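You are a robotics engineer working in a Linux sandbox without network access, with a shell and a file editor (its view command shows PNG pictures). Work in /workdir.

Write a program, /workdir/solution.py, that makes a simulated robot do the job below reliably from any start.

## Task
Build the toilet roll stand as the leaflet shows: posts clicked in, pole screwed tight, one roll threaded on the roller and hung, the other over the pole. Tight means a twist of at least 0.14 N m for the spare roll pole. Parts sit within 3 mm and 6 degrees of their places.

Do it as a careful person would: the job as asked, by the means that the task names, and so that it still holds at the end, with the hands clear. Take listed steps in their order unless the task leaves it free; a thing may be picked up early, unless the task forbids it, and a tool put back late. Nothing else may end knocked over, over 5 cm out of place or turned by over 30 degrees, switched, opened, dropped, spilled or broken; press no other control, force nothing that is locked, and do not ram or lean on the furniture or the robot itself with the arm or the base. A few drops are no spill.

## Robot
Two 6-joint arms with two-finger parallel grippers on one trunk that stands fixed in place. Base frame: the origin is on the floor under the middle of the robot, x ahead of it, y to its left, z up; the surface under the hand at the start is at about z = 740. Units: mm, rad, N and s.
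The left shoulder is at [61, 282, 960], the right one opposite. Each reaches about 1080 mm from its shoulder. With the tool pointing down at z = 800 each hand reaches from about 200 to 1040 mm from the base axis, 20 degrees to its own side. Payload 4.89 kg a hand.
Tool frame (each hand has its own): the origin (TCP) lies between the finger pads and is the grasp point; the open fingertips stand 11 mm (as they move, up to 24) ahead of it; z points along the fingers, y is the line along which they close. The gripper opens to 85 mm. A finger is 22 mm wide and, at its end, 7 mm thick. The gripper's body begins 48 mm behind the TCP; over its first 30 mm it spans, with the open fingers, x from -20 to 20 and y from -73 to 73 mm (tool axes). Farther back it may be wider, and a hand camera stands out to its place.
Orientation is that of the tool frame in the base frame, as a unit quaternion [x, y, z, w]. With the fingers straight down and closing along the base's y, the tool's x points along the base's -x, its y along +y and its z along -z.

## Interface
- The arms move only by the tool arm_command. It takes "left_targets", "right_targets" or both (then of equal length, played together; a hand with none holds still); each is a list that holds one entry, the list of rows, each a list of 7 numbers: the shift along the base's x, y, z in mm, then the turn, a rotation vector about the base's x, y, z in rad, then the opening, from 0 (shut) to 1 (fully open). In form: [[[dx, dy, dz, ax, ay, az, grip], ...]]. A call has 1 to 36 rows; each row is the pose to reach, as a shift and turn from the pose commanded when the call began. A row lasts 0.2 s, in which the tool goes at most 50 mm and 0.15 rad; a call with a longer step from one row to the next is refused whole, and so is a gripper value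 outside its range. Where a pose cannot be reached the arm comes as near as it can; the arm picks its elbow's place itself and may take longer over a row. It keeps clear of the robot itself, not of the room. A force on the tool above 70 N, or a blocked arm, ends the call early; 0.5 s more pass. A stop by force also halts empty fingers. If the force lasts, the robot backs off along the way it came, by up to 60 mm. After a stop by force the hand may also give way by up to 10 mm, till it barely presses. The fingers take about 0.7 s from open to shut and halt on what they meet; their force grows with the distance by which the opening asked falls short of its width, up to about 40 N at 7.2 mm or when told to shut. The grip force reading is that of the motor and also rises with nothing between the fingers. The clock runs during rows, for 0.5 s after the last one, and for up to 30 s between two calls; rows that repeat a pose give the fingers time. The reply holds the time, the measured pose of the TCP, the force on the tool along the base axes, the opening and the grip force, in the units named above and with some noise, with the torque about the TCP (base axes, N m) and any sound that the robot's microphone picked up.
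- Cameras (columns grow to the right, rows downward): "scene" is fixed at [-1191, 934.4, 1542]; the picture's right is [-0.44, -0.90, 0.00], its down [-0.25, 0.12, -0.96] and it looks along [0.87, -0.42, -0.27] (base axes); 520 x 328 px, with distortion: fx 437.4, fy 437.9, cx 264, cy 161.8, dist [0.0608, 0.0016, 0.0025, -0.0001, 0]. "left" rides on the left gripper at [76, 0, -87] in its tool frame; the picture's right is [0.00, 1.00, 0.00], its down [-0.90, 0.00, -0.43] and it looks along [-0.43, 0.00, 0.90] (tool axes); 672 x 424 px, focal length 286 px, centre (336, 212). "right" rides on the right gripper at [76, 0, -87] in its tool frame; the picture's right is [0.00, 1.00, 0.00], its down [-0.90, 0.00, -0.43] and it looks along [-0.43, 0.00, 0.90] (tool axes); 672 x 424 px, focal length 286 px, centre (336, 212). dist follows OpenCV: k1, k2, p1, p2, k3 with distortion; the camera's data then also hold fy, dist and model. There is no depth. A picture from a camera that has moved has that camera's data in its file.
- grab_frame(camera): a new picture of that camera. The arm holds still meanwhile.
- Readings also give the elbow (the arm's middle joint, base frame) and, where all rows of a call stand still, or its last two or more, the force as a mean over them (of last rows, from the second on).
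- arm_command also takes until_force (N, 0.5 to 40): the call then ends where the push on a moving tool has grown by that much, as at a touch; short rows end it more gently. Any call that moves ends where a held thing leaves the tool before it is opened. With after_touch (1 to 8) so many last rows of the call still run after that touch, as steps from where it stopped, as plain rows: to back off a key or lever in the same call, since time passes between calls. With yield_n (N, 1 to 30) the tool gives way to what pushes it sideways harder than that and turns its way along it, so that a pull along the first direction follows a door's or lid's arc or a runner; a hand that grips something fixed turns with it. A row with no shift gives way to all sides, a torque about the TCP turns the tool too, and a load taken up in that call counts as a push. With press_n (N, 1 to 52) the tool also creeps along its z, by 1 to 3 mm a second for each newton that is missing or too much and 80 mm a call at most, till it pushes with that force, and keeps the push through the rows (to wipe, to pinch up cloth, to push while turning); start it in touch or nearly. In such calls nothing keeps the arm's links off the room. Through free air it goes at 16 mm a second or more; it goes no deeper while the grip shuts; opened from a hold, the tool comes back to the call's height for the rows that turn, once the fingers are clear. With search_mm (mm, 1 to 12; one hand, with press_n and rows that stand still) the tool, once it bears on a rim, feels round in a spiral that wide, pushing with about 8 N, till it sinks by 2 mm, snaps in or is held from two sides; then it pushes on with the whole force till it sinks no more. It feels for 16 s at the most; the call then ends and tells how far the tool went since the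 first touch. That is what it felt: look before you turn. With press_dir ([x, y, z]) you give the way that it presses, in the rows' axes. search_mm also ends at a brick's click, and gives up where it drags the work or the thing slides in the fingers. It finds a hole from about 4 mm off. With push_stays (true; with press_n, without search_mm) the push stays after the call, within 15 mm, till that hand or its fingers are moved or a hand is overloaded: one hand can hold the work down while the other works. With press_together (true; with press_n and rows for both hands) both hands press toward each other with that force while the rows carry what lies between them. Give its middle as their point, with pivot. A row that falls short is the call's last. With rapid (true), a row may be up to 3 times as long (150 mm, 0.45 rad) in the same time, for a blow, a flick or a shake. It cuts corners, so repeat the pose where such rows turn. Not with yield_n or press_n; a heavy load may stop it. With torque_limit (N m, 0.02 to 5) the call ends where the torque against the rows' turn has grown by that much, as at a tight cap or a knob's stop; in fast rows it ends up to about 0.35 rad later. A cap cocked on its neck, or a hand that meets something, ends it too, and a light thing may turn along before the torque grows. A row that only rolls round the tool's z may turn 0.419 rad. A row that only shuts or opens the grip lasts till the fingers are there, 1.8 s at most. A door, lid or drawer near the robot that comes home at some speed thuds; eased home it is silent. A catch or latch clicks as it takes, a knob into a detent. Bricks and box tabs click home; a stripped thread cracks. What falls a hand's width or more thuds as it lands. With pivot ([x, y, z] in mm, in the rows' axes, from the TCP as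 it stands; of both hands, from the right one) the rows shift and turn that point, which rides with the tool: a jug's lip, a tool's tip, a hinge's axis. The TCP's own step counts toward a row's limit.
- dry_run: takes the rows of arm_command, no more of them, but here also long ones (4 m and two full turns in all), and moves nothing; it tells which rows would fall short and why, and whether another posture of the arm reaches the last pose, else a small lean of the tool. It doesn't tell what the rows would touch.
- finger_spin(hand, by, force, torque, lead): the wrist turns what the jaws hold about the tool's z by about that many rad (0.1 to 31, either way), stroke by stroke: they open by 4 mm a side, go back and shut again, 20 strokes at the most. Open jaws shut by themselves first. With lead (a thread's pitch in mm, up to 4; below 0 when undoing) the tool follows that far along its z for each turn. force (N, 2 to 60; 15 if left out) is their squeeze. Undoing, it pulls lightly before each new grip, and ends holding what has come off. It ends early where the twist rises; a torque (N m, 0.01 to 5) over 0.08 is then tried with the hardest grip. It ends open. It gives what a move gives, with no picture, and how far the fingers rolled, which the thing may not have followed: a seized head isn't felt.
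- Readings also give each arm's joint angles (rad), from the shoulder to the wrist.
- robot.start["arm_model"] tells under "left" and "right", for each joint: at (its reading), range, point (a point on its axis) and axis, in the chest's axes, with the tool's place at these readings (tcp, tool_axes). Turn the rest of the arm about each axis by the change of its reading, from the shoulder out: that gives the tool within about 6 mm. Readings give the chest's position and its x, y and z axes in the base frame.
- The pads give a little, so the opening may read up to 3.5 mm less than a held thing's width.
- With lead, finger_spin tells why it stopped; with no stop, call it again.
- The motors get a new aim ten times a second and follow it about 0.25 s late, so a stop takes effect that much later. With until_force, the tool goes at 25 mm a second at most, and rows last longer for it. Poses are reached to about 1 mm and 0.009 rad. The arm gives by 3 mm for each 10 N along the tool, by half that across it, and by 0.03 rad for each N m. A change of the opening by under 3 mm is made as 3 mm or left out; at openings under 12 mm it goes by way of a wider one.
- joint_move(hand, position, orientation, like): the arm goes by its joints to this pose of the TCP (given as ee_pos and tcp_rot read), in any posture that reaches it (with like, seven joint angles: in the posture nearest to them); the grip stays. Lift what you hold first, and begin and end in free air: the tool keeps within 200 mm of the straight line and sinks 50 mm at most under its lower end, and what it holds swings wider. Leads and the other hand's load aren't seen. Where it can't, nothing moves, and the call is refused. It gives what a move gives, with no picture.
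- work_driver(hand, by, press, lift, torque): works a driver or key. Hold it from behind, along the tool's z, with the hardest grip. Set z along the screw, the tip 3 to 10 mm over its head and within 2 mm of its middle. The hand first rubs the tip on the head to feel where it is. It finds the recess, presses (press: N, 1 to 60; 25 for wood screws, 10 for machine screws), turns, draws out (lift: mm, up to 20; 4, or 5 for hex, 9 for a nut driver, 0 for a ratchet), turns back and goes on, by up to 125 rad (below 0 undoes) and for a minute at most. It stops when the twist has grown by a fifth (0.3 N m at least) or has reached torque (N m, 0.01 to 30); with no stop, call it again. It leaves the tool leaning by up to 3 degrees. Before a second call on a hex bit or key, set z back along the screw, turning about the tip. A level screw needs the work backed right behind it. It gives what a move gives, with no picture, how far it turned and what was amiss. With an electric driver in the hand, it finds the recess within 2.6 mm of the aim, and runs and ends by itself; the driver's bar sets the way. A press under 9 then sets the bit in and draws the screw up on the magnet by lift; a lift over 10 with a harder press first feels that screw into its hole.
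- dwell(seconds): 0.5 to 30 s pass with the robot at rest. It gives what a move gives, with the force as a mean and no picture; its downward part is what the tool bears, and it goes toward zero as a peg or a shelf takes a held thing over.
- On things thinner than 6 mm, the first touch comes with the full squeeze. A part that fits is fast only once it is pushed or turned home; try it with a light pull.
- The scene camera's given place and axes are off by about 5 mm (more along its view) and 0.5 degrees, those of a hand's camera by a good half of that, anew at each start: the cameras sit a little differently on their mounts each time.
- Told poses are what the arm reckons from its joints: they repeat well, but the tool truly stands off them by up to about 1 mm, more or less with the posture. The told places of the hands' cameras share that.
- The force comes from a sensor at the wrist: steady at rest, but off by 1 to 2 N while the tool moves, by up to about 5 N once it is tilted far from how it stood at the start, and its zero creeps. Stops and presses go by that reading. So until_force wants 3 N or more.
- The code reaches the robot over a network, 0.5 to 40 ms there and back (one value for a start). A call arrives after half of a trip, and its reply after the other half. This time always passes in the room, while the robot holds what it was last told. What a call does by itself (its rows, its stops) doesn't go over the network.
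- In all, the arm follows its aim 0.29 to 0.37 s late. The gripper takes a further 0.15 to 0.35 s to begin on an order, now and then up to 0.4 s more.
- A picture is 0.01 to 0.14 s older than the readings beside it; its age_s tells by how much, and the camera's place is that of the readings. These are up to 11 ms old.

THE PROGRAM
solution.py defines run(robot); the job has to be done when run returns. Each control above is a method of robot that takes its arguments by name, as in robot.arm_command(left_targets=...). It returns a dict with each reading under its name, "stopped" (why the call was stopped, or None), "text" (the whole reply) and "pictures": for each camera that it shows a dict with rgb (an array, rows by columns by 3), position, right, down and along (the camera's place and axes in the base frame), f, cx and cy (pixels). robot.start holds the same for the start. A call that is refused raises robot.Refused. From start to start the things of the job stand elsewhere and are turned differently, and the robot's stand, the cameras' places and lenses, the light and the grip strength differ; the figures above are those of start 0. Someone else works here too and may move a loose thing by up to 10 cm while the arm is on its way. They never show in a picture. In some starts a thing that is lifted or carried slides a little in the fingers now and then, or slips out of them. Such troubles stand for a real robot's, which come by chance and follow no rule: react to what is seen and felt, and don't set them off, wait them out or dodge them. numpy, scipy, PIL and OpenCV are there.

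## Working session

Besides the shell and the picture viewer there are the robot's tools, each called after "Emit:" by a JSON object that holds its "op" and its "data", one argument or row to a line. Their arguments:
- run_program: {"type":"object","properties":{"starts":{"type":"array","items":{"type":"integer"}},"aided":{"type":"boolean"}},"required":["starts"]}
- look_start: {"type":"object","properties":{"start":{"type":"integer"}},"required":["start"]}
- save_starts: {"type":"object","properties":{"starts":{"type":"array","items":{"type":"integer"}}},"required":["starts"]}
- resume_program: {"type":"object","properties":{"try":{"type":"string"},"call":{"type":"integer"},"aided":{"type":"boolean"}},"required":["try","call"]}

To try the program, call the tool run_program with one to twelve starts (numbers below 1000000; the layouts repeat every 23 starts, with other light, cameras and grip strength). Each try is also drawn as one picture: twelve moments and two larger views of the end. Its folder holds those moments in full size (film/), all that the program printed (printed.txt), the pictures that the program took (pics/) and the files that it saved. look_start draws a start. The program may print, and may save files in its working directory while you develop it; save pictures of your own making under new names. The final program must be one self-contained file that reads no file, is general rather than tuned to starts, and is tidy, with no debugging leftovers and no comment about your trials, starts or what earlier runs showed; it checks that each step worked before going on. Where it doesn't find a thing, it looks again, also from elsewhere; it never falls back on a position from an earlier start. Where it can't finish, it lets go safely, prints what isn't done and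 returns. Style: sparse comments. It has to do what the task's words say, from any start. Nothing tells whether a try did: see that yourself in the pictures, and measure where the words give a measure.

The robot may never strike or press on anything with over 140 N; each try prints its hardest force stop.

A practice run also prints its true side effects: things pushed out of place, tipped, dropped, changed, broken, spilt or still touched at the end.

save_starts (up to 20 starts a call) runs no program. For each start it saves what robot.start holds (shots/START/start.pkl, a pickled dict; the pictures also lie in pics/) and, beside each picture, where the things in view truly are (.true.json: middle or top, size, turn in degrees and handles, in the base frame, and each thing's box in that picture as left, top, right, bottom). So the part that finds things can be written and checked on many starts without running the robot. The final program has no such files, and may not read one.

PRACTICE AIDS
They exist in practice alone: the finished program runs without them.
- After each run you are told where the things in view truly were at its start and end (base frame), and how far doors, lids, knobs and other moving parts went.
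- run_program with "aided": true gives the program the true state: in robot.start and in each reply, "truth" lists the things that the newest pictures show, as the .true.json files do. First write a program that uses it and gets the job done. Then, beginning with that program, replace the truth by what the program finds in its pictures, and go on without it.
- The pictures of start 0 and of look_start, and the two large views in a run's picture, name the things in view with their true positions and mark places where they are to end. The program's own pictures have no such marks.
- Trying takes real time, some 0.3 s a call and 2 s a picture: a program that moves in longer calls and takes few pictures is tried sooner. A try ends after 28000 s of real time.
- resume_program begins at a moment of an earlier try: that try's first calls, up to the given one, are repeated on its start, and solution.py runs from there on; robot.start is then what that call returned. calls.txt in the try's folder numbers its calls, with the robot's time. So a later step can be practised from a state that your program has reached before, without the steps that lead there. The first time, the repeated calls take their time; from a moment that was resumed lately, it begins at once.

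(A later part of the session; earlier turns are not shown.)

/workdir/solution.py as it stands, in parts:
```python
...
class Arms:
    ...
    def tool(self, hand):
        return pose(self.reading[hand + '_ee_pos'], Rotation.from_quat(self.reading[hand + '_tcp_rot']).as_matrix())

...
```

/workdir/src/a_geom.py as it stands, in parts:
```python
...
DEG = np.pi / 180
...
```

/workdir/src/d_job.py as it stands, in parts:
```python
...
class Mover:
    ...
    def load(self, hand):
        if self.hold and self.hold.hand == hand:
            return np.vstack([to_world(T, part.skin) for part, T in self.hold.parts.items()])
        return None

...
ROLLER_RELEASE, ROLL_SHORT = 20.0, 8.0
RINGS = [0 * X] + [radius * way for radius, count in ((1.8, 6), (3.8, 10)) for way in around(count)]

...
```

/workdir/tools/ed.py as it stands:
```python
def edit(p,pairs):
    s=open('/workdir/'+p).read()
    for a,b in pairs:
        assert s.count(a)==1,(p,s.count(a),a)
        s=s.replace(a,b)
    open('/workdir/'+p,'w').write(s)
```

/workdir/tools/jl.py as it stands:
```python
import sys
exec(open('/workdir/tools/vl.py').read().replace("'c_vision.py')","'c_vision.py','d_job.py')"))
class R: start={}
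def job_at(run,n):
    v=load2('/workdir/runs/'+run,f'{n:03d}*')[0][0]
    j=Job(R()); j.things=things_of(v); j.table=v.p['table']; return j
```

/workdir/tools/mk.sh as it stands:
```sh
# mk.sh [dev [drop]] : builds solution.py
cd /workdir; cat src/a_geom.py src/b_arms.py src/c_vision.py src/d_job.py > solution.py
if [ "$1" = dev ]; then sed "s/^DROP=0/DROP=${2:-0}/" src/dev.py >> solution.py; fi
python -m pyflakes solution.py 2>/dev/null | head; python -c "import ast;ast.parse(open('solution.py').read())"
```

Emit:
{"op": "run_program", "data": {
  "starts": [200,201,202,203,204,205,206,207,208,209,210,211],
  "aided": false
}}

```text
start 200: the program ran to its end; ended at 932 s after 434 calls; force stops 0; side effects: none; picture: runs/043_start200/film.png
truly, at the start (base frame, mm): stand base middle [836.0, -116.0, 759.0], turned -100.0 degrees; post rosette middle [642.0, 147.0, 748.0], turned 77.0 degrees; post rosette middle [646.0, 32.0, 748.0], turned 18.0 degrees; stand roller middle [655.0, -185.0, 751.0], turned 65.0 degrees; fresh toilet roll middle [936.0, -404.0, 791.0], turned 94.0 degrees; fresh toilet roll middle [886.0, -549.0, 791.0], turned -84.0 degrees; cradle post middle [767.0, 354.0, 751.0], turned -173.0 degrees; cradle post middle [753.0, 245.0, 751.0], turned 85.0 degrees; spare roll pole middle [880.0, 160.0, 837.0], turned -90.0 degrees
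truly, at the end (base frame, mm): stand base middle [836.0, -116.0, 759.0], turned -100.0 degrees; post rosette middle [836.0, -114.0, 768.0], turned -23.0 degrees; post rosette middle [860.0, 20.0, 768.0], turned -52.0 degrees; stand roller middle [848.0, -49.0, 850.0], turned -100.0 degrees; fresh toilet roll middle [820.0, -214.0, 811.0], turned 74.0 degrees; fresh toilet roll middle [849.0, -46.0, 841.0], turned 170.0 degrees; cradle post middle [836.0, -114.0, 813.0], turned -100.0 degrees; cradle post middle [859.0, 20.0, 813.0], turned -99.0 degrees; spare roll pole middle [819.0, -214.0, 837.0], turned -97.0 degrees
The stand is built.

start 201: the program ran to its end; ended at 854 s after 397 calls; force stops 0; side effects: none; picture: runs/043_start201/film.png
truly, at the start (base frame, mm): stand base middle [843.0, 29.0, 759.0], turned 12.0 degrees; post rosette middle [793.0, 336.0, 748.0], turned -125.0 degrees; post rosette middle [685.0, 359.0, 748.0], turned -74.0 degrees; stand roller middle [817.0, -206.0, 751.0], turned 84.0 degrees; fresh toilet roll middle [849.0, -411.0, 791.0], turned 23.0 degrees; fresh toilet roll middle [959.0, -187.0, 791.0], turned -14.0 degrees; cradle post middle [721.0, 189.0, 751.0], turned 75.0 degrees; cradle post middle [610.0, 147.0, 751.0], turned 108.0 degrees; spare roll pole middle [880.0, 260.0, 837.0], turned -90.0 degrees
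truly, at the end (base frame, mm): stand base middle [746.0, 11.0, 759.0], turned 12.0 degrees; post rosette middle [611.0, -17.0, 768.0], turned -114.0 degrees; post rosette middle [744.0, 10.0, 768.0], turned -62.0 degrees; stand roller middle [678.0, -4.0, 850.0], turned 12.0 degrees; fresh toilet roll middle [679.0, -5.0, 841.0], turned 102.0 degrees; fresh toilet roll middle [844.0, 31.0, 811.0], turned 14.0 degrees; cradle post middle [744.0, 11.0, 813.0], turned -168.0 degrees; cradle post middle [611.0, -17.0, 813.0], turned -169.0 degrees; spare roll pole middle [844.0, 32.0, 837.0], turned 135.0 degrees
The stand is built.

start 202: the program ran to its end; ended at 1090 s after 509 calls; force stops 0; side effects: none; picture: runs/043_start202/film.png
truly, at the start (base frame, mm): stand base middle [903.0, -124.0, 759.0], turned -96.0 degrees; post rosette middle [719.0, -136.0, 748.0], turned 177.0 degrees; post rosette middle [748.0, 157.0, 748.0], turned 106.0 degrees; stand roller middle [775.0, -417.0, 752.0], turned 100.0 degrees; fresh toilet roll middle [649.0, -262.0, 791.0], turned -110.0 degrees; fresh toilet roll middle [920.0, -450.0, 791.0], turned 30.0 degrees; cradle post middle [971.0, 251.0, 751.0], turned -112.0 degrees; cradle post middle [710.0, -22.0, 751.0], turned -109.0 degrees; spare roll pole middle [880.0, 160.0, 837.0], turned -90.0 degrees
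truly, at the end (base frame, mm): stand base middle [903.0, -124.0, 759.0], turned -96.0 degrees; post rosette middle [918.0, 13.0, 768.0], turned -114.0 degrees; stand roller middle [911.0, -55.0, 850.0], turned -96.0 degrees; fresh toilet roll middle [911.0, -54.0, 841.0], turned 173.0 degrees; fresh toilet roll middle [893.0, -223.0, 811.0], turned 102.0 degrees; cradle post middle [903.0, -122.0, 813.0], turned -96.0 degrees; cradle post middle [917.0, 13.0, 813.0], turned -97.0 degrees; spare roll pole middle [892.0, -223.0, 837.0], turned -154.0 degrees
The stand is built.

start 203: the program ran to its end; ended at 998 s after 483 calls; force stops 0; side effects: none; picture: runs/043_start203/film.png
truly, at the start (base frame, mm): stand base middle [820.0, -167.0, 759.0], turned 170.0 degrees; post rosette middle [778.0, -3.0, 748.0], turned 7.0 degrees; post rosette middle [633.0, 211.0, 748.0], turned 41.0 degrees; stand roller middle [809.0, -564.0, 751.0], turned -34.0 degrees; fresh toilet roll middle [857.0, -352.0, 791.0], turned 101.0 degrees; fresh toilet roll middle [1015.0, -677.0, 791.0], turned 2.0 degrees; cradle post middle [780.0, 278.0, 751.0], turned -57.0 degrees; cradle post middle [1017.0, -19.0, 751.0], turned 14.0 degrees; spare roll pole middle [880.0, 60.0, 837.0], turned -90.0 degrees
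truly, at the end (base frame, mm): stand base middle [820.0, -167.0, 759.0], turned 170.0 degrees; post rosette middle [957.0, -190.0, 768.0], turned -47.0 degrees; post rosette middle [823.0, -167.0, 768.0], turned -43.0 degrees; stand roller middle [889.0, -178.0, 850.0], turned -10.0 degrees; fresh toilet roll middle [891.0, -177.0, 841.0], turned -100.0 degrees; fresh toilet roll middle [722.0, -149.0, 811.0], turned -98.0 degrees; cradle post middle [956.0, -190.0, 813.0], turned 171.0 degrees; cradle post middle [822.0, -167.0, 813.0], turned 170.0 degrees; spare roll pole middle [722.0, -149.0, 837.0], turned 156.0 degrees
140 the fingers missed the rosette
The stand is built.

start 204: the program ran to its end; ended at 1046 s after 468 calls; force stops 0; side effects: none; picture: runs/043_start204/film.png
truly, at the start (base frame, mm): stand base middle [851.0, -26.0, 759.0], turned -163.0 degrees; post rosette middle [811.0, 148.0, 748.0], turned -14.0 degrees; post rosette middle [835.0, 280.0, 748.0], turned 89.0 degrees; stand roller middle [904.0, -276.0, 751.0], turned -89.0 degrees; fresh toilet roll middle [812.0, -259.0, 791.0], turned -99.0 degrees; fresh toilet roll middle [844.0, -503.0, 791.0], turned 46.0 degrees; cradle post middle [703.0, 266.0, 751.0], turned -129.0 degrees; cradle post middle [1072.0, 283.0, 751.0], turned -95.0 degrees; spare roll pole middle [930.0, 210.0, 837.0], turned -90.0 degrees
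truly, at the end (base frame, mm): stand base middle [851.0, -26.0, 759.0], turned -163.0 degrees; post rosette middle [853.0, -26.0, 768.0], turned -102.0 degrees; post rosette middle [984.0, 14.0, 768.0], turned 46.0 degrees; stand roller middle [918.0, -6.0, 850.0], turned -163.0 degrees; fresh toilet roll middle [918.0, -7.0, 841.0], turned -72.0 degrees; fresh toilet roll middle [755.0, -54.0, 811.0], turned -117.0 degrees; cradle post middle [983.0, 15.0, 813.0], turned -162.0 degrees; cradle post middle [853.0, -25.0, 813.0], turned -162.0 degrees; spare roll pole middle [755.0, -55.0, 837.0], turned 155.0 degrees
The stand is built.

start 205: the program ran to its end; ended at 1001 s after 486 calls; force stops 0; side effects: none; picture: runs/043_start205/film.png
truly, at the start (base frame, mm): stand base middle [860.0, -142.0, 759.0], turned 71.0 degrees; post rosette middle [643.0, -81.0, 748.0], turned 102.0 degrees; post rosette middle [638.0, 75.0, 748.0], turned -126.0 degrees; stand roller middle [629.0, -318.0, 752.0], turned -134.0 degrees; fresh toilet roll middle [868.0, -402.0, 791.0], turned -88.0 degrees; fresh toilet roll middle [803.0, -662.0, 791.0], turned 165.0 degrees; cradle post middle [982.0, 92.0, 751.0], turned -13.0 degrees; cradle post middle [769.0, 192.0, 751.0], turned 103.0 degrees; spare roll pole middle [880.0, 110.0, 837.0], turned -90.0 degrees
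truly, at the end (base frame, mm): stand base middle [816.0, -128.0, 759.0], turned 70.0 degrees; post rosette middle [815.0, -129.0, 768.0], turned 172.0 degrees; post rosette middle [769.0, -257.0, 768.0], turned -57.0 degrees; stand roller middle [793.0, -194.0, 850.0], turned -110.0 degrees; fresh toilet roll middle [850.0, -33.0, 811.0], turned 13.0 degrees; fresh toilet roll middle [794.0, -194.0, 841.0], turned 160.0 degrees; cradle post middle [769.0, -258.0, 813.0], turned -110.0 degrees; cradle post middle [815.0, -130.0, 813.0], turned 70.0 degrees; spare roll pole middle [850.0, -34.0, 837.0], turned -167.0 degrees
The stand is built.

start 206: the program ran to its end; ended at 1029 s after 488 calls; force stops 0; side effects: none; picture: runs/043_start206/film.png
truly, at the start (base frame, mm): stand base middle [764.0, 46.0, 759.0], turned -92.0 degrees; post rosette middle [608.0, 301.0, 748.0], turned -111.0 degrees; post rosette middle [733.0, 402.0, 748.0], turned 175.0 degrees; stand roller middle [656.0, -280.0, 759.0], turned -90.0 degrees; fresh toilet roll middle [930.0, -419.0, 791.0], turned 0.0 degrees; fresh toilet roll middle [925.0, -218.0, 791.0], turned 76.0 degrees; cradle post middle [725.0, 275.0, 751.0], turned -9.0 degrees; cradle post middle [913.0, 112.0, 751.0], turned 47.0 degrees; spare roll pole middle [880.0, 260.0, 837.0], turned -90.0 degrees
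truly, at the end (base frame, mm): stand base middle [764.0, 45.0, 759.0], turned -92.0 degrees; post rosette middle [769.0, 182.0, 768.0], turned 158.0 degrees; post rosette middle [764.0, 47.0, 768.0], turned 84.0 degrees; stand roller middle [767.0, 115.0, 850.0], turned -92.0 degrees; fresh toilet roll middle [762.0, -55.0, 811.0], turned 0.0 degrees; fresh toilet roll middle [767.0, 115.0, 841.0], turned -3.0 degrees; cradle post middle [769.0, 183.0, 813.0], turned -89.0 degrees; cradle post middle [765.0, 47.0, 813.0], turned -92.0 degrees; spare roll pole middle [761.0, -55.0, 837.0], turned 30.0 degrees
136 the fingers missed the rosette
The stand is built.

start 207: the program ran to its end; ended at 1106 s after 564 calls; force stops 0; side effects: none; picture: runs/043_start207/film.png
truly, at the start (base frame, mm): stand base middle [823.0, 8.0, 759.0], turned -177.0 degrees; post rosette middle [647.0, 145.0, 748.0], turned 154.0 degrees; post rosette middle [774.0, 226.0, 748.0], turned -152.0 degrees; stand roller middle [709.0, -207.0, 751.0], turned -62.0 degrees; fresh toilet roll middle [898.0, -417.0, 791.0], turned 166.0 degrees; fresh toilet roll middle [904.0, -606.0, 791.0], turned -78.0 degrees; cradle post middle [965.0, 224.0, 751.0], turned -100.0 degrees; cradle post middle [978.0, 367.0, 751.0], turned -133.0 degrees; spare roll pole middle [880.0, 160.0, 837.0], turned -90.0 degrees
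truly, at the end (base frame, mm): stand base middle [823.0, 8.0, 759.0], turned -177.0 degrees; post rosette middle [961.0, 14.0, 768.0], turned 116.0 degrees; post rosette middle [824.0, 9.0, 768.0], turned -141.0 degrees; stand roller middle [891.0, 10.0, 850.0], turned 3.0 degrees; fresh toilet roll middle [893.0, 10.0, 841.0], turned 93.0 degrees; fresh toilet roll middle [723.0, 3.0, 811.0], turned -142.0 degrees; cradle post middle [825.0, 8.0, 813.0], turned -177.0 degrees; cradle post middle [961.0, 14.0, 813.0], turned -177.0 degrees; spare roll pole middle [723.0, 3.0, 837.0], turned 60.0 degrees
194 the rosette slipped out of the fingers
477 the pole slipped out of the fingers
914 the roll slipped out of the fingers
The stand is built.

start 208: the program ran to its end; ended at 893 s after 428 calls; force stops 0; side effects: none; picture: runs/043_start208/film.png
truly, at the start (base frame, mm): stand base middle [787.0, -6.0, 759.0], turned -88.0 degrees; post rosette middle [999.0, 240.0, 748.0], turned -139.0 degrees; post rosette middle [940.0, 76.0, 748.0], turned -96.0 degrees; stand roller middle [658.0, -130.0, 751.0], turned 83.0 degrees; fresh toilet roll middle [793.0, -278.0, 791.0], turned 114.0 degrees; fresh toilet roll middle [949.0, -448.0, 791.0], turned 158.0 degrees; cradle post middle [752.0, 240.0, 751.0], turned 27.0 degrees; cradle post middle [625.0, 193.0, 751.0], turned -134.0 degrees; spare roll pole middle [880.0, 260.0, 837.0], turned -90.0 degrees
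truly, at the end (base frame, mm): stand base middle [787.0, -6.0, 759.0], turned -88.0 degrees; post rosette middle [781.0, 132.0, 768.0], turned -151.0 degrees; post rosette middle [787.0, -4.0, 768.0], turned 176.0 degrees; stand roller middle [783.0, 64.0, 850.0], turned -88.0 degrees; fresh toilet roll middle [783.0, 64.0, 841.0], turned 2.0 degrees; fresh toilet roll middle [789.0, -107.0, 811.0], turned 85.0 degrees; cradle post middle [782.0, 132.0, 813.0], turned 92.0 degrees; cradle post middle [787.0, -4.0, 813.0], turned 92.0 degrees; spare roll pole middle [790.0, -106.0, 837.0], turned -176.0 degrees
The stand is built.

start 209: the program ran to its end; ended at 1177 s after 568 calls; force stops 0; side effects: none; picture: runs/043_start209/film.png
truly, at the start (base frame, mm): stand base middle [790.0, -150.0, 759.0], turned -90.0 degrees; post rosette middle [940.0, -23.0, 748.0], turned -102.0 degrees; post rosette middle [1019.0, 44.0, 748.0], turned 82.0 degrees; stand roller middle [779.0, -580.0, 751.0], turned -132.0 degrees; fresh toilet roll middle [628.0, -132.0, 791.0], turned -40.0 degrees; fresh toilet roll middle [901.0, -421.0, 791.0], turned 113.0 degrees; cradle post middle [643.0, 125.0, 751.0], turned 133.0 degrees; cradle post middle [771.0, 156.0, 751.0], turned -10.0 degrees; spare roll pole middle [880.0, 110.0, 837.0], turned -90.0 degrees
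truly, at the end (base frame, mm): stand base middle [790.0, -150.0, 759.0], turned -90.0 degrees; post rosette middle [790.0, -149.0, 768.0], turned 167.0 degrees; post rosette middle [791.0, -13.0, 768.0], turned 82.0 degrees; stand roller middle [790.0, -80.0, 850.0], turned -90.0 degrees; fresh toilet roll middle [790.0, -80.0, 841.0], turned 180.0 degrees; fresh toilet roll middle [791.0, -250.0, 811.0], turned 23.0 degrees; cradle post middle [790.0, -148.0, 813.0], turned 90.0 degrees; cradle post middle [790.0, -12.0, 813.0], turned 90.0 degrees; spare roll pole middle [790.0, -250.0, 837.0], turned -178.0 degrees
423 the pole slipped out of the fingers
636 the pole does not go onto its stud
The stand is built.

start 210: the program ran to its end; ended at 1012 s after 500 calls; force stops 0; side effects: none; picture: runs/043_start210/film.png
truly, at the start (base frame, mm): stand base middle [806.0, 27.0, 759.0], turned 141.0 degrees; post rosette middle [831.0, 464.0, 748.0], turned -129.0 degrees; post rosette middle [980.0, 256.0, 748.0], turned 57.0 degrees; stand roller middle [707.0, -281.0, 756.0], turned -30.0 degrees; fresh toilet roll middle [865.0, -252.0, 791.0], turned -12.0 degrees; fresh toilet roll middle [957.0, -444.0, 791.0], turned 128.0 degrees; cradle post middle [791.0, 282.0, 751.0], turned -80.0 degrees; cradle post middle [626.0, 315.0, 751.0], turned 160.0 degrees; spare roll pole middle [880.0, 260.0, 837.0], turned -90.0 degrees
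truly, at the end (base frame, mm): stand base middle [806.0, 27.0, 759.0], turned 140.0 degrees; post rosette middle [912.0, -60.0, 768.0], turned 176.0 degrees; post rosette middle [807.0, 26.0, 768.0], turned 20.0 degrees; stand roller middle [861.0, -17.0, 850.0], turned -40.0 degrees; fresh toilet roll middle [860.0, -16.0, 841.0], turned -130.0 degrees; fresh toilet roll middle [729.0, 91.0, 811.0], turned -87.0 degrees; cradle post middle [913.0, -60.0, 813.0], turned 143.0 degrees; cradle post middle [808.0, 26.0, 813.0], turned 141.0 degrees; spare roll pole middle [729.0, 91.0, 837.0], turned 128.0 degrees
543 the fingers missed the roll
596 the roll slipped out of the fingers
The stand is built.

start 211: the program ran to its end; ended at 906 s after 449 calls; force stops 0; side effects: none; picture: runs/043_start211/film.png
truly, at the start (base frame, mm): stand base middle [790.0, 0.0, 759.0], turned -90.0 degrees; post rosette middle [646.0, 208.0, 748.0], turned 73.0 degrees; post rosette middle [751.0, 375.0, 748.0], turned -115.0 degrees; stand roller middle [645.0, -97.0, 751.0], turned 116.0 degrees; fresh toilet roll middle [795.0, -277.0, 791.0], turned -85.0 degrees; fresh toilet roll middle [954.0, -124.0, 791.0], turned 4.0 degrees; cradle post middle [756.0, 280.0, 751.0], turned -26.0 degrees; cradle post middle [947.0, 58.0, 751.0], turned 60.0 degrees; spare roll pole middle [880.0, 260.0, 837.0], turned -90.0 degrees
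truly, at the end (base frame, mm): stand base middle [790.0, 0.0, 759.0], turned -90.0 degrees; post rosette middle [790.0, 3.0, 768.0], turned -16.0 degrees; post rosette middle [791.0, 138.0, 768.0], turned 156.0 degrees; stand roller middle [790.0, 68.0, 850.0], turned -90.0 degrees; fresh toilet roll middle [790.0, 71.0, 841.0], turned 180.0 degrees; fresh toilet roll middle [789.0, -101.0, 811.0], turned -49.0 degrees; cradle post middle [790.0, 2.0, 813.0], turned 90.0 degrees; cradle post middle [790.0, 138.0, 813.0], turned 89.0 degrees; spare roll pole middle [790.0, -100.0, 837.0], turned -177.0 degrees
305 the post slipped out of the fingers
The stand is built.
```

```bash
cd /workdir; sed -n '/== fit_pole/,/== fit_hung/p' runs/043_start209/log.txt | cut -c1-150; for s in 203 206 210; do grep -B5 -A3 "missed" runs/043_start$s/log.txt | cut -c1-150; done
```

```text
 388.3 == fit_pole
 397.5 inspect #39 pole [881.5 108.8 836.5] ax 1.00 lean False moved 0.7
 397.5 PICK pole [881.5 108.8 759.5] right tilt 32/32 tw 0 -> [ 789.8 -250.6  760. ]
 410.4    refit #40 pole x1 0.44 by [1.3 0.3 0. ]
 410.4    refit #40 pole x3 0.62 by [ 0.2 -0.   0. ]
 418.2    width 23.6 for 24.0
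 423.1 STOP stopped in row 8 (right hand): the held thing left the tool; the commanded pose is now the measured one
 423.1 SETBACK the pole slipped out of the fingers
 435.0    refit #42 pole x2 0.06 by [-0.1  0.4  0. ] NOTSEEN
 449.9 inspect #46 pole [ 743.7 -157.3  773.8] ax -0.01 lean True moved 112.7
 460.1 inspect #48 pole [ 743.8 -157.2  773.7] ax -0.01 lean True moved 0.2
 492.3 inspect #50 roll [ 629.1 -132.8  791. ] ax 1.00 lean False moved 0.3
 492.3 PICK roll [ 629.1 -132.8  791. ] right tilt 0/0 tw 0 -> [740. 145. 791.]
 500.1    refit #51 roll x1 0.65 by [ 0.6 -0.1  0. ]
 500.1    refit #51 roll x3 0.69 by [0.3 0.  0. ]
 508.4    width 33.6 for 34.1
 518.9    lowered roll -0.0
 530.9 inspect #53 pole [ 743.9 -157.4  773.4] ax -0.01 lean True moved 0.4
 530.9 PICK pole [ 793.  -216.7  774.4] right tilt 46/45 tw 0 -> [ 789.8 -250.6  760. ]
 543.0    refit #54 pole x1 0.58 by [0.4 0.9 0. ]
 543.0    refit #54 pole x3 0.59 by [0.3 0.5 0. ]
 551.3    width 23.6 for 24.0
 557.5    refit #55 base x1 0.63 by [1.1 1.6 0. ]
 564.2    lowered pole 1.1
 569.9    lowered pole 13.8
 573.9    lowered pole 13.8
 577.8    lowered pole 13.9
 581.9    lowered pole 14.0
 585.9    lowered pole 14.1
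 589.7    lowered pole 13.7
 593.8    lowered pole 13.9
 597.9    lowered pole 13.7
 602.0    lowered pole 13.9
 605.9    lowered pole 13.7
 609.8    lowered pole 13.9
 614.0    lowered pole 13.9
 618.1    lowered pole 13.7
 622.1    lowered pole 13.8
 626.1    lowered pole 13.9
 630.3    lowered pole 11.8
 634.5    lowered pole 11.5
 635.6 SETBACK the pole does not go onto its stud
 647.2    lowered pole 1.8
 664.0 inspect #57 pole [ 746.2 -157.7  772.4] ax -0.01 lean True moved 2.5
 664.0 PICK pole [ 794.9 -217.3  773.4] right tilt 46/45 tw 0 -> [ 790.3 -249.8  760. ]
 676.0    refit #58 pole x1 0.55 by [0.3 0.8 0. ]
 676.0    refit #58 pole x3 0.59 by [0.1 0.4 0. ]
 683.4    width 23.6 for 24.0
 689.7    refit #59 base x1 0.66 by [0.5 0.7 0. ]
 696.1    lowered pole 1.4
 702.7    lowered pole 4.9
 707.9    refit #60 pole x1 0.52 by [0.2 0.  0. ]
 850.7    refit #62 base x2 0.76 by [ 1.  -0.8  0. ]
 850.7    pole foot 0.8
 850.7 == fit_hung
  80.8 == fit_rosette
 119.0 inspect #16 rosette [778.6  -3.7 748. ] ax 1.00 lean False moved 0.7
 119.0 PICK rosette [778.6  -3.7 740. ] right tilt 25/25 tw 0 -> [ 956.9 -190.2  760. ]
 130.1    refit #17 rosette x1 0.73 by [0.1 0.3 0. ]
 130.1    refit #17 rosette x3 0.74 by [0.  0.1 0. ]
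 140.0 SETBACK the fingers missed the rosette
 162.3 inspect #21 rosette [736.4  86.4 748. ] ax 1.00 lean False moved 99.4
 173.2 inspect #23 rosette [736.4  86.3 748. ] ax 1.00 lean False moved 0.1
 173.2 PICK rosette [736.4  86.3 740. ] right tilt 25/25 tw 0 -> [ 956.9 -190.2  760. ]
 110.2 == fit_rosette
 120.1 inspect #18 rosette [608.  300.9 748. ] ax 1.00 lean False moved 0.2
 120.1 PICK rosette [608.  300.9 740. ] left tilt 0/0 tw 0 -> [769.3 183.4 760. ]
 125.7    refit #19 rosette x1 0.77 by [ 0.5 -0.3  0. ]
 125.7    refit #19 rosette x3 0.80 by [ 0.2 -0.1  0. ]
 135.7 SETBACK the fingers missed the rosette
 151.1 inspect #23 rosette [641.1 244.5 748. ] ax 1.00 lean False moved 65.2
 158.6 inspect #25 rosette [641.1 244.3 748. ] ax 1.00 lean False moved 0.1
 158.6 PICK rosette [641.1 244.3 740. ] left tilt 0/0 tw 0 -> [769.3 183.4 760. ]
 514.0 == fit_hung
 526.8 inspect #43 roll [ 864.6 -251.1  791. ] ax 1.00 lean False moved 0.3
 526.8 PICK roll [ 864.6 -251.1  791. ] right tilt 22/68 tw 0 -> [ 764.6 -515.4  794.5]
 533.6    refit #44 roll x1 0.63 by [ 0.2 -0.   0. ]
 533.6    refit #44 roll x3 0.70 by [0.1 0.  0. ]
 542.8 SETBACK the fingers missed the roll
 564.9 inspect #48 roll [ 808.4 -178.1  791. ] ax 1.00 lean False moved 92.2
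 574.0 inspect #50 roll [ 808.3 -178.   791. ] ax 1.00 lean False moved 0.2
 574.0 PICK roll [ 808.3 -178.   791. ] right tilt 22/68 tw 0 -> [ 764.6 -515.4  794.5]
```

```bash
cd /workdir; python - <<'E'
import sys; sys.path.insert(0,'tools')
from ed import edit
edit('src/d_job.py',[("((1.8, 6), (3.8, 10))","((1.8, 6), (3.8, 10), (5.8, 14))")])
E
bash tools/mk.sh dev
```

```text
(no output)
```

Emit:
{"op": "run_program", "data": {
  "starts": [212,213,214,215,216,217,218,219,220,221,222,223],
  "aided": false
}}

```text
start 212: the program ran to its end; ended at 931 s after 434 calls; force stops 0; side effects: none; picture: runs/044_start212/film.png
truly, at the start (base frame, mm): stand base middle [797.0, -8.0, 759.0], turned 164.0 degrees; post rosette middle [761.0, 303.0, 748.0], turned 178.0 degrees; post rosette middle [967.0, 235.0, 748.0], turned 91.0 degrees; stand roller middle [609.0, -266.0, 751.0], turned 98.0 degrees; fresh toilet roll middle [812.0, -248.0, 791.0], turned 81.0 degrees; fresh toilet roll middle [914.0, -404.0, 791.0], turned -33.0 degrees; cradle post middle [745.0, 190.0, 751.0], turned -90.0 degrees; cradle post middle [1054.0, 309.0, 751.0], turned 91.0 degrees; spare roll pole middle [880.0, 260.0, 837.0], turned -90.0 degrees
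truly, at the end (base frame, mm): stand base middle [798.0, -8.0, 759.0], turned 163.0 degrees; post rosette middle [931.0, -46.0, 768.0], turned 96.0 degrees; post rosette middle [800.0, -8.0, 768.0], turned -91.0 degrees; stand roller middle [865.0, -27.0, 850.0], turned 164.0 degrees; fresh toilet roll middle [866.0, -27.0, 841.0], turned -106.0 degrees; fresh toilet roll middle [703.0, 20.0, 811.0], turned -172.0 degrees; cradle post middle [931.0, -47.0, 813.0], turned 164.0 degrees; cradle post middle [800.0, -8.0, 813.0], turned 163.0 degrees; spare roll pole middle [702.0, 21.0, 837.0], turned 125.0 degrees
310 the post slipped out of the fingers
The stand is built.

start 213: the program ran to its end; ended at 1076 s after 499 calls; force stops 0; side effects: none; picture: runs/044_start213/film.png
truly, at the start (base frame, mm): stand base middle [928.0, -107.0, 759.0], turned -96.0 degrees; post rosette middle [725.0, 230.0, 748.0], turned -119.0 degrees; post rosette middle [951.0, 298.0, 748.0], turned -103.0 degrees; stand roller middle [602.0, -407.0, 751.0], turned -77.0 degrees; fresh toilet roll middle [721.0, -169.0, 791.0], turned -105.0 degrees; fresh toilet roll middle [848.0, -443.0, 791.0], turned -125.0 degrees; cradle post middle [740.0, 99.0, 751.0], turned -152.0 degrees; cradle post middle [772.0, -22.0, 751.0], turned -134.0 degrees; spare roll pole middle [880.0, 160.0, 837.0], turned -90.0 degrees
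truly, at the end (base frame, mm): stand base middle [895.0, -106.0, 759.0], turned -96.0 degrees; post rosette middle [896.0, -102.0, 768.0], turned 144.0 degrees; post rosette middle [909.0, 33.0, 768.0], turned -154.0 degrees; stand roller middle [903.0, -36.0, 850.0], turned 84.0 degrees; fresh toilet roll middle [903.0, -35.0, 841.0], turned 174.0 degrees; fresh toilet roll middle [885.0, -204.0, 811.0], turned 52.0 degrees; cradle post middle [910.0, 32.0, 813.0], turned -96.0 degrees; cradle post middle [895.0, -104.0, 813.0], turned -96.0 degrees; spare roll pole middle [884.0, -205.0, 837.0], turned -154.0 degrees
The stand is built.

start 214: the program ran to its end; ended at 890 s after 429 calls; force stops 1, the hardest at 105 N; side effects: none; picture: runs/044_start214/film.png
truly, at the start (base frame, mm): stand base middle [788.0, -62.0, 759.0], turned 0.0 degrees; post rosette middle [615.0, 69.0, 748.0], turned 137.0 degrees; post rosette middle [782.0, 327.0, 748.0], turned 99.0 degrees; stand roller middle [681.0, -189.0, 751.0], turned 4.0 degrees; fresh toilet roll middle [754.0, -368.0, 791.0], turned 90.0 degrees; fresh toilet roll middle [889.0, -274.0, 791.0], turned -96.0 degrees; cradle post middle [705.0, 224.0, 751.0], turned -57.0 degrees; cradle post middle [1067.0, 284.0, 751.0], turned -92.0 degrees; spare roll pole middle [880.0, 160.0, 837.0], turned -90.0 degrees
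truly, at the end (base frame, mm): stand base middle [759.0, -62.0, 759.0], turned -1.0 degrees; post rosette middle [757.0, -62.0, 768.0], turned 136.0 degrees; post rosette middle [620.0, -61.0, 768.0], turned 99.0 degrees; stand roller middle [689.0, -61.0, 850.0], turned -1.0 degrees; fresh toilet roll middle [689.0, -62.0, 841.0], turned 85.0 degrees; fresh toilet roll middle [859.0, -63.0, 811.0], turned -45.0 degrees; cradle post middle [757.0, -62.0, 813.0], turned -180.0 degrees; cradle post middle [621.0, -61.0, 813.0], turned 180.0 degrees; spare roll pole middle [859.0, -63.0, 837.0], turned -82.0 degrees
280 the left arm was stopped in row 16 (left hand): th
The stand is built.

start 215: the program ran to its end; ended at 940 s after 452 calls; force stops 0; side effects: none; picture: runs/044_start215/film.png
truly, at the start (base frame, mm): stand base middle [754.0, -16.0, 759.0], turned -90.0 degrees; post rosette middle [903.0, -16.0, 748.0], turned 108.0 degrees; post rosette middle [713.0, 309.0, 748.0], turned 95.0 degrees; stand roller middle [810.0, -318.0, 751.0], turned 154.0 degrees; fresh toilet roll middle [955.0, -177.0, 791.0], turned 162.0 degrees; fresh toilet roll middle [838.0, -463.0, 791.0], turned 147.0 degrees; cradle post middle [723.0, 418.0, 751.0], turned -166.0 degrees; cradle post middle [958.0, 306.0, 751.0], turned -176.0 degrees; spare roll pole middle [880.0, 260.0, 837.0], turned -90.0 degrees
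truly, at the end (base frame, mm): stand base middle [753.0, -16.0, 759.0], turned -90.0 degrees; post rosette middle [754.0, 121.0, 768.0], turned 17.0 degrees; post rosette middle [754.0, -14.0, 768.0], turned 5.0 degrees; stand roller middle [754.0, 54.0, 850.0], turned -90.0 degrees; fresh toilet roll middle [754.0, -115.0, 811.0], turned 88.0 degrees; fresh toilet roll middle [755.0, 53.0, 841.0], turned 0.0 degrees; cradle post middle [753.0, -14.0, 813.0], turned 90.0 degrees; cradle post middle [754.0, 122.0, 813.0], turned 90.0 degrees; spare roll pole middle [753.0, -116.0, 837.0], turned -177.0 degrees
The stand is built.

start 216: the program ran to its end; ended at 1268 s after 574 calls; force stops 0; side effects: none; picture: runs/044_start216/film.png
truly, at the start (base frame, mm): stand base middle [783.0, -187.0, 759.0], turned -87.0 degrees; post rosette middle [968.0, 5.0, 748.0], turned -30.0 degrees; post rosette middle [655.0, 183.0, 748.0], turned 91.0 degrees; stand roller middle [741.0, -535.0, 751.0], turned 71.0 degrees; fresh toilet roll middle [945.0, -236.0, 791.0], turned -76.0 degrees; fresh toilet roll middle [876.0, -524.0, 791.0], turned 156.0 degrees; cradle post middle [854.0, 234.0, 751.0], turned -110.0 degrees; cradle post middle [631.0, -24.0, 751.0], turned 54.0 degrees; spare roll pole middle [880.0, 60.0, 837.0], turned -90.0 degrees
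truly, at the end (base frame, mm): stand base middle [783.0, -187.0, 759.0], turned -87.0 degrees; post rosette middle [776.0, -49.0, 768.0], turned -90.0 degrees; post rosette middle [782.0, -186.0, 768.0], turned 18.0 degrees; stand roller middle [780.0, -116.0, 850.0], turned 93.0 degrees; fresh toilet roll middle [781.0, -116.0, 841.0], turned -177.0 degrees; fresh toilet roll middle [787.0, -286.0, 811.0], turned 66.0 degrees; cradle post middle [783.0, -185.0, 813.0], turned 93.0 degrees; cradle post middle [777.0, -49.0, 813.0], turned 92.0 degrees; spare roll pole middle [787.0, -287.0, 837.0], turned -178.0 degrees
172 the rosette slipped out of the fingers
655 the post slipped out of the fingers
The stand is built.

start 217: the program ran to its end; ended at 902 s after 422 calls; force stops 0; side effects: none; picture: runs/044_start217/film.png
truly, at the start (base frame, mm): stand base middle [740.0, -40.0, 759.0], turned 70.0 degrees; post rosette middle [759.0, 465.0, 748.0], turned 36.0 degrees; post rosette middle [713.0, 205.0, 748.0], turned -54.0 degrees; stand roller middle [957.0, -264.0, 751.0], turned -85.0 degrees; fresh toilet roll middle [718.0, -489.0, 791.0], turned 167.0 degrees; fresh toilet roll middle [881.0, -448.0, 791.0], turned 58.0 degrees; cradle post middle [956.0, -46.0, 751.0], turned -119.0 degrees; cradle post middle [634.0, 259.0, 751.0], turned 81.0 degrees; spare roll pole middle [880.0, 210.0, 837.0], turned -90.0 degrees
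truly, at the end (base frame, mm): stand base middle [740.0, -40.0, 759.0], turned 70.0 degrees; post rosette middle [692.0, -170.0, 768.0], turned 106.0 degrees; post rosette middle [739.0, -42.0, 768.0], turned 15.0 degrees; stand roller middle [717.0, -105.0, 850.0], turned 70.0 degrees; fresh toilet roll middle [717.0, -106.0, 841.0], turned -19.0 degrees; fresh toilet roll middle [775.0, 52.0, 811.0], turned 166.0 degrees; cradle post middle [692.0, -170.0, 813.0], turned -110.0 degrees; cradle post middle [739.0, -42.0, 813.0], turned 70.0 degrees; spare roll pole middle [774.0, 53.0, 837.0], turned -18.0 degrees
The stand is built.

start 218: the program ran to its end; ended at 1032 s after 528 calls; force stops 0; side effects: none; picture: runs/044_start218/film.png
truly, at the start (base frame, mm): stand base middle [675.0, -95.0, 759.0], turned -98.0 degrees; post rosette middle [768.0, 219.0, 748.0], turned 180.0 degrees; post rosette middle [632.0, 155.0, 748.0], turned 51.0 degrees; stand roller middle [749.0, -625.0, 751.0], turned 69.0 degrees; fresh toilet roll middle [774.0, -394.0, 791.0], turned -70.0 degrees; fresh toilet roll middle [882.0, -207.0, 791.0], turned -67.0 degrees; cradle post middle [816.0, 11.0, 751.0], turned 84.0 degrees; cradle post middle [925.0, 52.0, 751.0], turned 18.0 degrees; spare roll pole middle [880.0, 110.0, 837.0], turned -90.0 degrees
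truly, at the end (base frame, mm): stand base middle [675.0, -95.0, 759.0], turned -98.0 degrees; post rosette middle [676.0, -92.0, 768.0], turned 78.0 degrees; post rosette middle [694.0, 41.0, 768.0], turned -47.0 degrees; stand roller middle [685.0, -26.0, 850.0], turned 82.0 degrees; fresh toilet roll middle [685.0, -25.0, 841.0], turned 176.0 degrees; fresh toilet roll middle [662.0, -193.0, 811.0], turned -162.0 degrees; cradle post middle [694.0, 42.0, 813.0], turned -98.0 degrees; cradle post middle [675.0, -93.0, 813.0], turned -97.0 degrees; spare roll pole middle [661.0, -194.0, 837.0], turned 175.0 degrees
158 the fingers missed the rosette
The stand is built.

start 219: the program ran to its end; ended at 931 s after 465 calls; force stops 0; side effects: none; picture: runs/044_start219/film.png
truly, at the start (base frame, mm): stand base middle [834.0, -138.0, 759.0], turned -8.0 degrees; post rosette middle [639.0, 239.0, 748.0], turned -50.0 degrees; post rosette middle [850.0, 143.0, 748.0], turned 180.0 degrees; stand roller middle [615.0, -328.0, 751.0], turned 123.0 degrees; fresh toilet roll middle [760.0, -329.0, 791.0], turned -114.0 degrees; fresh toilet roll middle [938.0, -373.0, 791.0], turned -147.0 degrees; cradle post middle [748.0, 299.0, 751.0], turned 173.0 degrees; cradle post middle [708.0, 38.0, 751.0], turned -48.0 degrees; spare roll pole middle [880.0, 260.0, 837.0], turned -90.0 degrees
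truly, at the end (base frame, mm): stand base middle [790.0, -132.0, 759.0], turned -9.0 degrees; post rosette middle [654.0, -110.0, 768.0], turned -44.0 degrees; post rosette middle [788.0, -132.0, 768.0], turned 81.0 degrees; stand roller middle [721.0, -122.0, 850.0], turned 172.0 degrees; fresh toilet roll middle [721.0, -122.0, 841.0], turned -98.0 degrees; fresh toilet roll middle [889.0, -146.0, 811.0], turned -108.0 degrees; cradle post middle [654.0, -111.0, 813.0], turned 171.0 degrees; cradle post middle [788.0, -132.0, 813.0], turned 174.0 degrees; spare roll pole middle [889.0, -147.0, 837.0], turned -141.0 degrees
206 the fingers missed the rosette
240 the rosette slipped out of the fingers
The stand is built.

start 220: the program ran to its end; ended at 1178 s after 551 calls; force stops 0; side effects: none; picture: runs/044_start220/film.png
truly, at the start (base frame, mm): stand base middle [708.0, -56.0, 759.0], turned 92.0 degrees; post rosette middle [686.0, 362.0, 748.0], turned 134.0 degrees; post rosette middle [794.0, 213.0, 748.0], turned 4.0 degrees; stand roller middle [735.0, -385.0, 751.0], turned -71.0 degrees; fresh toilet roll middle [891.0, -268.0, 791.0], turned -119.0 degrees; fresh toilet roll middle [986.0, -540.0, 791.0], turned 172.0 degrees; cradle post middle [1043.0, 205.0, 751.0], turned -110.0 degrees; cradle post middle [840.0, -61.0, 751.0], turned 70.0 degrees; spare roll pole middle [880.0, 160.0, 837.0], turned -90.0 degrees
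truly, at the end (base frame, mm): stand base middle [708.0, -56.0, 759.0], turned 92.0 degrees; post rosette middle [709.0, -58.0, 768.0], turned -134.0 degrees; post rosette middle [712.0, -195.0, 768.0], turned -99.0 degrees; stand roller middle [711.0, -127.0, 850.0], turned -88.0 degrees; fresh toilet roll middle [712.0, -126.0, 841.0], turned -178.0 degrees; fresh toilet roll middle [706.0, 43.0, 811.0], turned -92.0 degrees; cradle post middle [708.0, -58.0, 813.0], turned 95.0 degrees; cradle post middle [712.0, -194.0, 813.0], turned -85.0 degrees; spare roll pole middle [705.0, 44.0, 837.0], turned 4.0 degrees
211 the post slipped out of the fingers
335 the post slipped out of the fingers
448 the post slipped out of the fingers
537 the post slipped out of the fingers
The stand is built.

start 221: the program ran to its end; ended at 935 s after 432 calls; force stops 0; side effects: none; picture: runs/044_start221/film.png
truly, at the start (base frame, mm): stand base middle [897.0, -114.0, 759.0], turned -90.0 degrees; post rosette middle [892.0, 404.0, 748.0], turned -89.0 degrees; post rosette middle [861.0, 273.0, 748.0], turned -119.0 degrees; stand roller middle [771.0, -217.0, 751.0], turned -107.0 degrees; fresh toilet roll middle [874.0, -378.0, 791.0], turned -79.0 degrees; fresh toilet roll middle [1128.0, -450.0, 791.0], turned 152.0 degrees; cradle post middle [761.0, 317.0, 751.0], turned -45.0 degrees; cradle post middle [819.0, 125.0, 751.0], turned 150.0 degrees; spare roll pole middle [980.0, 160.0, 837.0], turned -90.0 degrees
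truly, at the end (base frame, mm): stand base middle [897.0, -114.0, 759.0], turned -90.0 degrees; post rosette middle [898.0, -113.0, 768.0], turned -149.0 degrees; post rosette middle [898.0, 23.0, 768.0], turned 166.0 degrees; stand roller middle [898.0, -46.0, 850.0], turned -90.0 degrees; fresh toilet roll middle [899.0, -44.0, 841.0], turned 180.0 degrees; fresh toilet roll middle [896.0, -215.0, 811.0], turned 153.0 degrees; cradle post middle [897.0, -112.0, 813.0], turned -90.0 degrees; cradle post middle [898.0, 24.0, 813.0], turned -89.0 degrees; spare roll pole middle [896.0, -214.0, 837.0], turned -133.0 degrees
The stand is built.

start 222: the program ran to its end; ended at 1075 s after 509 calls; force stops 0; side effects: none; picture: runs/044_start222/film.png
truly, at the start (base frame, mm): stand base middle [774.0, -27.0, 759.0], turned 1.0 degrees; post rosette middle [1003.0, 235.0, 748.0], turned -131.0 degrees; post rosette middle [794.0, 255.0, 748.0], turned -121.0 degrees; stand roller middle [696.0, -229.0, 751.0], turned 88.0 degrees; fresh toilet roll middle [886.0, -206.0, 791.0], turned -70.0 degrees; fresh toilet roll middle [1019.0, -368.0, 791.0], turned 75.0 degrees; cradle post middle [680.0, 300.0, 751.0], turned 1.0 degrees; cradle post middle [655.0, 119.0, 751.0], turned -11.0 degrees; spare roll pole middle [880.0, 160.0, 837.0], turned -90.0 degrees
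truly, at the end (base frame, mm): stand base middle [739.0, -27.0, 759.0], turned 1.0 degrees; post rosette middle [603.0, -30.0, 768.0], turned 79.0 degrees; post rosette middle [737.0, -28.0, 768.0], turned -120.0 degrees; stand roller middle [670.0, -29.0, 850.0], turned -179.0 degrees; fresh toilet roll middle [670.0, -30.0, 841.0], turned -89.0 degrees; fresh toilet roll middle [840.0, -26.0, 811.0], turned 77.0 degrees; cradle post middle [737.0, -27.0, 813.0], turned -179.0 degrees; cradle post middle [602.0, -30.0, 813.0], turned -178.0 degrees; spare roll pole middle [839.0, -26.0, 837.0], turned -87.0 degrees
588 the roll slipped out of the fingers
The stand is built.

start 223: the program ran to its end; ended at 1030 s after 501 calls; force stops 0; side effects: none; picture: runs/044_start223/film.png
truly, at the start (base frame, mm): stand base middle [836.0, -116.0, 759.0], turned -100.0 degrees; post rosette middle [642.0, 147.0, 748.0], turned 77.0 degrees; post rosette middle [646.0, 32.0, 748.0], turned 18.0 degrees; stand roller middle [655.0, -185.0, 751.0], turned 65.0 degrees; fresh toilet roll middle [936.0, -404.0, 791.0], turned 94.0 degrees; fresh toilet roll middle [886.0, -549.0, 791.0], turned -84.0 degrees; cradle post middle [767.0, 354.0, 751.0], turned -173.0 degrees; cradle post middle [753.0, 245.0, 751.0], turned 85.0 degrees; spare roll pole middle [880.0, 160.0, 837.0], turned -90.0 degrees
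truly, at the end (base frame, mm): stand base middle [835.0, -116.0, 759.0], turned -100.0 degrees; post rosette middle [858.0, 20.0, 768.0], turned 7.0 degrees; post rosette middle [836.0, -113.0, 768.0], turned -83.0 degrees; stand roller middle [848.0, -46.0, 850.0], turned -100.0 degrees; fresh toilet roll middle [819.0, -215.0, 811.0], turned 72.0 degrees; fresh toilet roll middle [848.0, -46.0, 841.0], turned -10.0 degrees; cradle post middle [835.0, -114.0, 813.0], turned -97.0 degrees; cradle post middle [859.0, 20.0, 813.0], turned -100.0 degrees; spare roll pole middle [818.0, -214.0, 837.0], turned -147.0 degrees
167 the fingers missed the rosette
349 the post slipped out of the fingers
The stand is built.
```

```bash
cd /workdir; grep -B12 -A10 "SETBACK" runs/044_start214/log.txt | cut -c1-260; grep -n " 2[6-9][0-9]\.[0-9] s" runs/044_start214/calls.txt | tr '\n' ';' | sed 's/[0-9]*://g; s/ s arm_command//g'
```

```text
 212.3    refit #27 rosette x1 0.67 by [-0.8  0.1  0. ]
 212.3 == fit_post
 219.3 inspect #29 post [704.3 223.7 751.3] ax -0.10 lean False moved 0.9
 219.3 PICK post [704.3 223.7 751.3] right tilt 51/45 tw 0 -> [757.  -62.3 813. ]
 230.8    refit #30 post x1 0.74 by [0.  1.3 0. ]
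 230.8    refit #30 post x3 0.60 by [0.1 0.6 0. ]
 237.8    width 16.0 for 16.0
 243.8    refit #31 base x1 0.63 by [1.5 0.1 0. ]
 249.7    lowered post 1.7
 253.3    refit #32 post x1 0.61 by [ 3.7 -0.4  0. ]
 275.6 == fit_post
 279.8 STOP stopped in row 16 (left hand): the force on the tool passed its limit at 105 N (the readings are from after the stop); the commanded pose is now the measured one
 279.8 SETBACK the left arm was stopped in row 16 (left hand): the force on the tool passed its limit at 105 N (the readings are from after the stop); the commanded pose is now the measured one
 298.7 inspect #34 post [1066.5  283.1  751.3] ax -0.10 lean False moved 2.9
 298.7 PICK post [1066.5  283.1  751.3] left tilt 40/40 tw 42 -> [792.  432.  751.3]
 310.9    refit #35 post x1 0.54 by [ 0.1 -0.8  0. ]
 310.9    refit #35 post x3 0.53 by [ 0.1 -0.3  0. ]
 318.5    width 16.0 for 16.0
 326.1    lowered post 3.1
 338.0 inspect #37 post [789.3 427.  751.3] ax -0.10 lean False moved 5.7
 338.0 PICK post [789.3 427.  751.3] left tilt 51/45 tw 0 -> [621.8 -61.1 813. ]
 348.5    refit #38 post x1 0.57 by [ 1.4 -0.7  0. ]
 348.5    refit #38 post x3 0.53 by [ 0.8 -0.4  0. ]
145 261.2;146 262.8;147 266.6;148 268.8;149 271.0;150 273.8;151 275.6;152 279.8;153 281.4;154 283.0;155 285.4;156 287.0;157 287.8;158 287.8 s grab_frame;159 289.1;160 294.1;161 295.1;162 297.1;163 298.7;164 298.7 s grab_frame;
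```

```bash
cd /workdir; ls runs/044_start214/film; ls runs/044_start214/03[0-5]*; python - <<'E'
exec(open('/workdir/tools/jl.py').read())
j=job_at('044_start214',32)
for t in j.things: print(t.kind,t.middle,round(t.yaw/DEG),t.fitted)
for n in (32,33,34):
    p=pickle.load(open(glob.glob(f'/workdir/runs/044_start214/{n:03d}*')[0],'rb')); print(n,p['hand'],p['tool'][:3,3],p['tool'][:3,2],p['tool'][:3,0])
E
```

```text
00_0s.png
01_24s.png
02_50s.png
03_120s.png
04_154s.png
05_193s.png
06_243s.png
07_302s.png
08_377s.png
09_600s.png
10_748s.png
11_890s.png
runs/044_start214/030_confirm_post.pkl
runs/044_start214/031_held_post.pkl
runs/044_start214/032_held_post.pkl
runs/044_start214/033_inspect_post.pkl
runs/044_start214/034_inspect_post.pkl
runs/044_start214/035_confirm_post.pkl
roll [ 754.68 -367.08  791.  ] 0 False
roll [ 888.61 -273.71  791.  ] 0 False
leaflet [1065.61  -48.64  745.  ] -12 False
base [759.75 -62.24 760.  ] 0 False
pole [879.16 160.51 837.  ] 0 False
rack [880.88 220.49 740.  ] 90 False
rosette [757.75 -62.23 768.  ] 0 True
rosette [621.76 -61.12 768.  ] 0 True
post [757.75 -62.23 813.  ] 180 False
post [1063.73  283.94  751.3 ] -93 False
roller [ 681.18 -188.59  751.5 ] 4 False
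rest [ 655.16 -380.04  740.  ] 91 False
32 right [704.3 -61.6 859.7] [ 0.71 -0.01 -0.7 ] [-0.7   0.01 -0.71]
33 left [999.7 347.5 880.9] [ 0.35 -0.35 -0.87] [ 0.62 -0.61  0.5 ]
34 left [996.4 284.3 893.6] [ 0.5   0.   -0.87] [-0.87  0.   -0.5 ]
```

View /workdir/runs/044_start214/film.png

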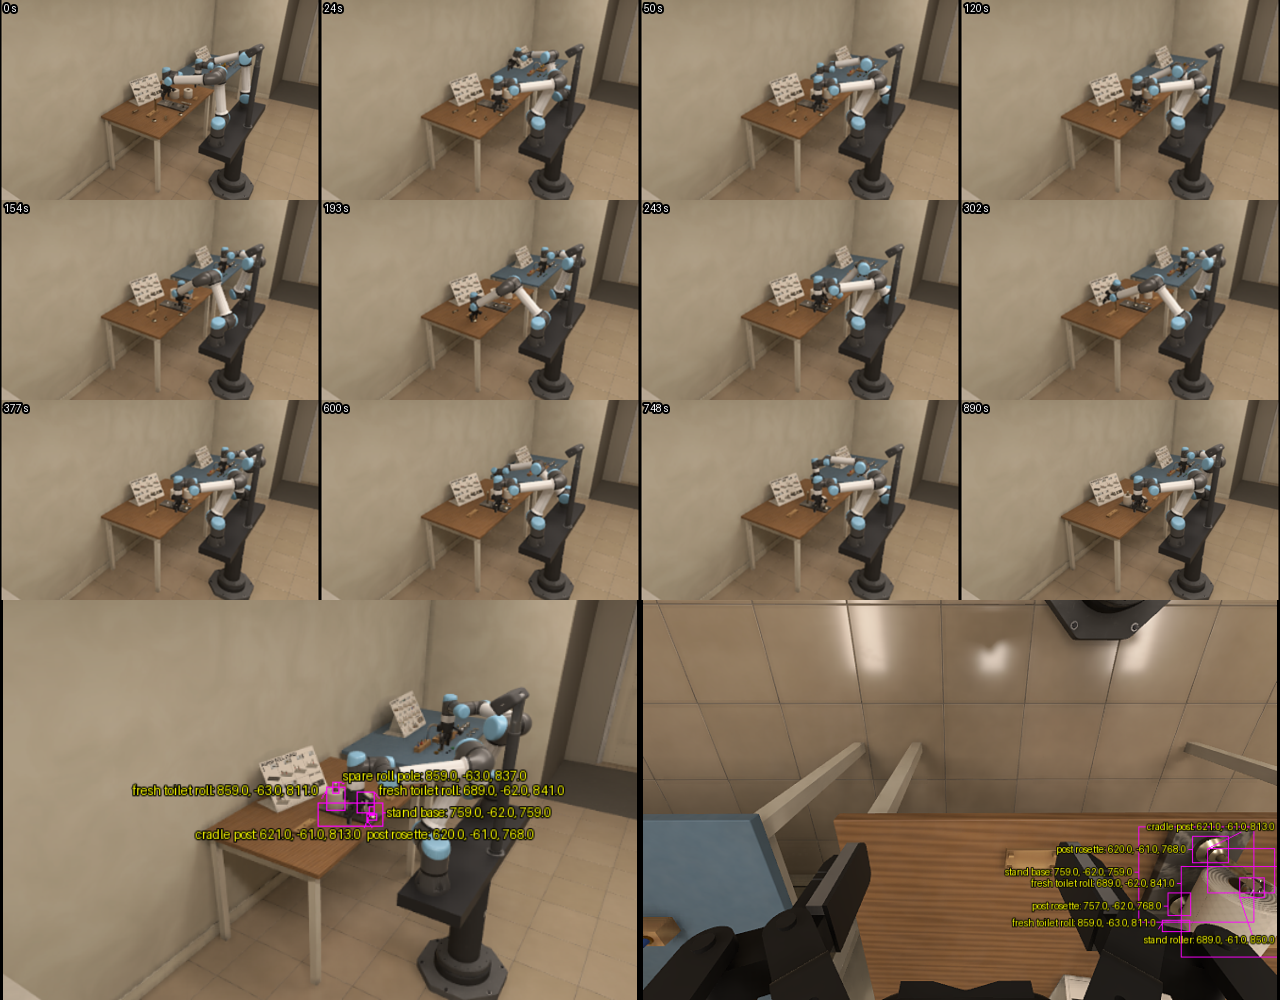

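```bash
cd /workdir; bash tools/mk.sh; cat >> solution.py <<'E'

def run(robot):
    np.set_printoptions(precision=2,suppress=True)
    print(robot.start['text'][:900])
    a=Arms(robot)
    r=robot.grab_frame(camera='left'); r=robot.grab_frame(camera='scene')
    print(a.tool('left'))
E
```

```text
(no output)
```

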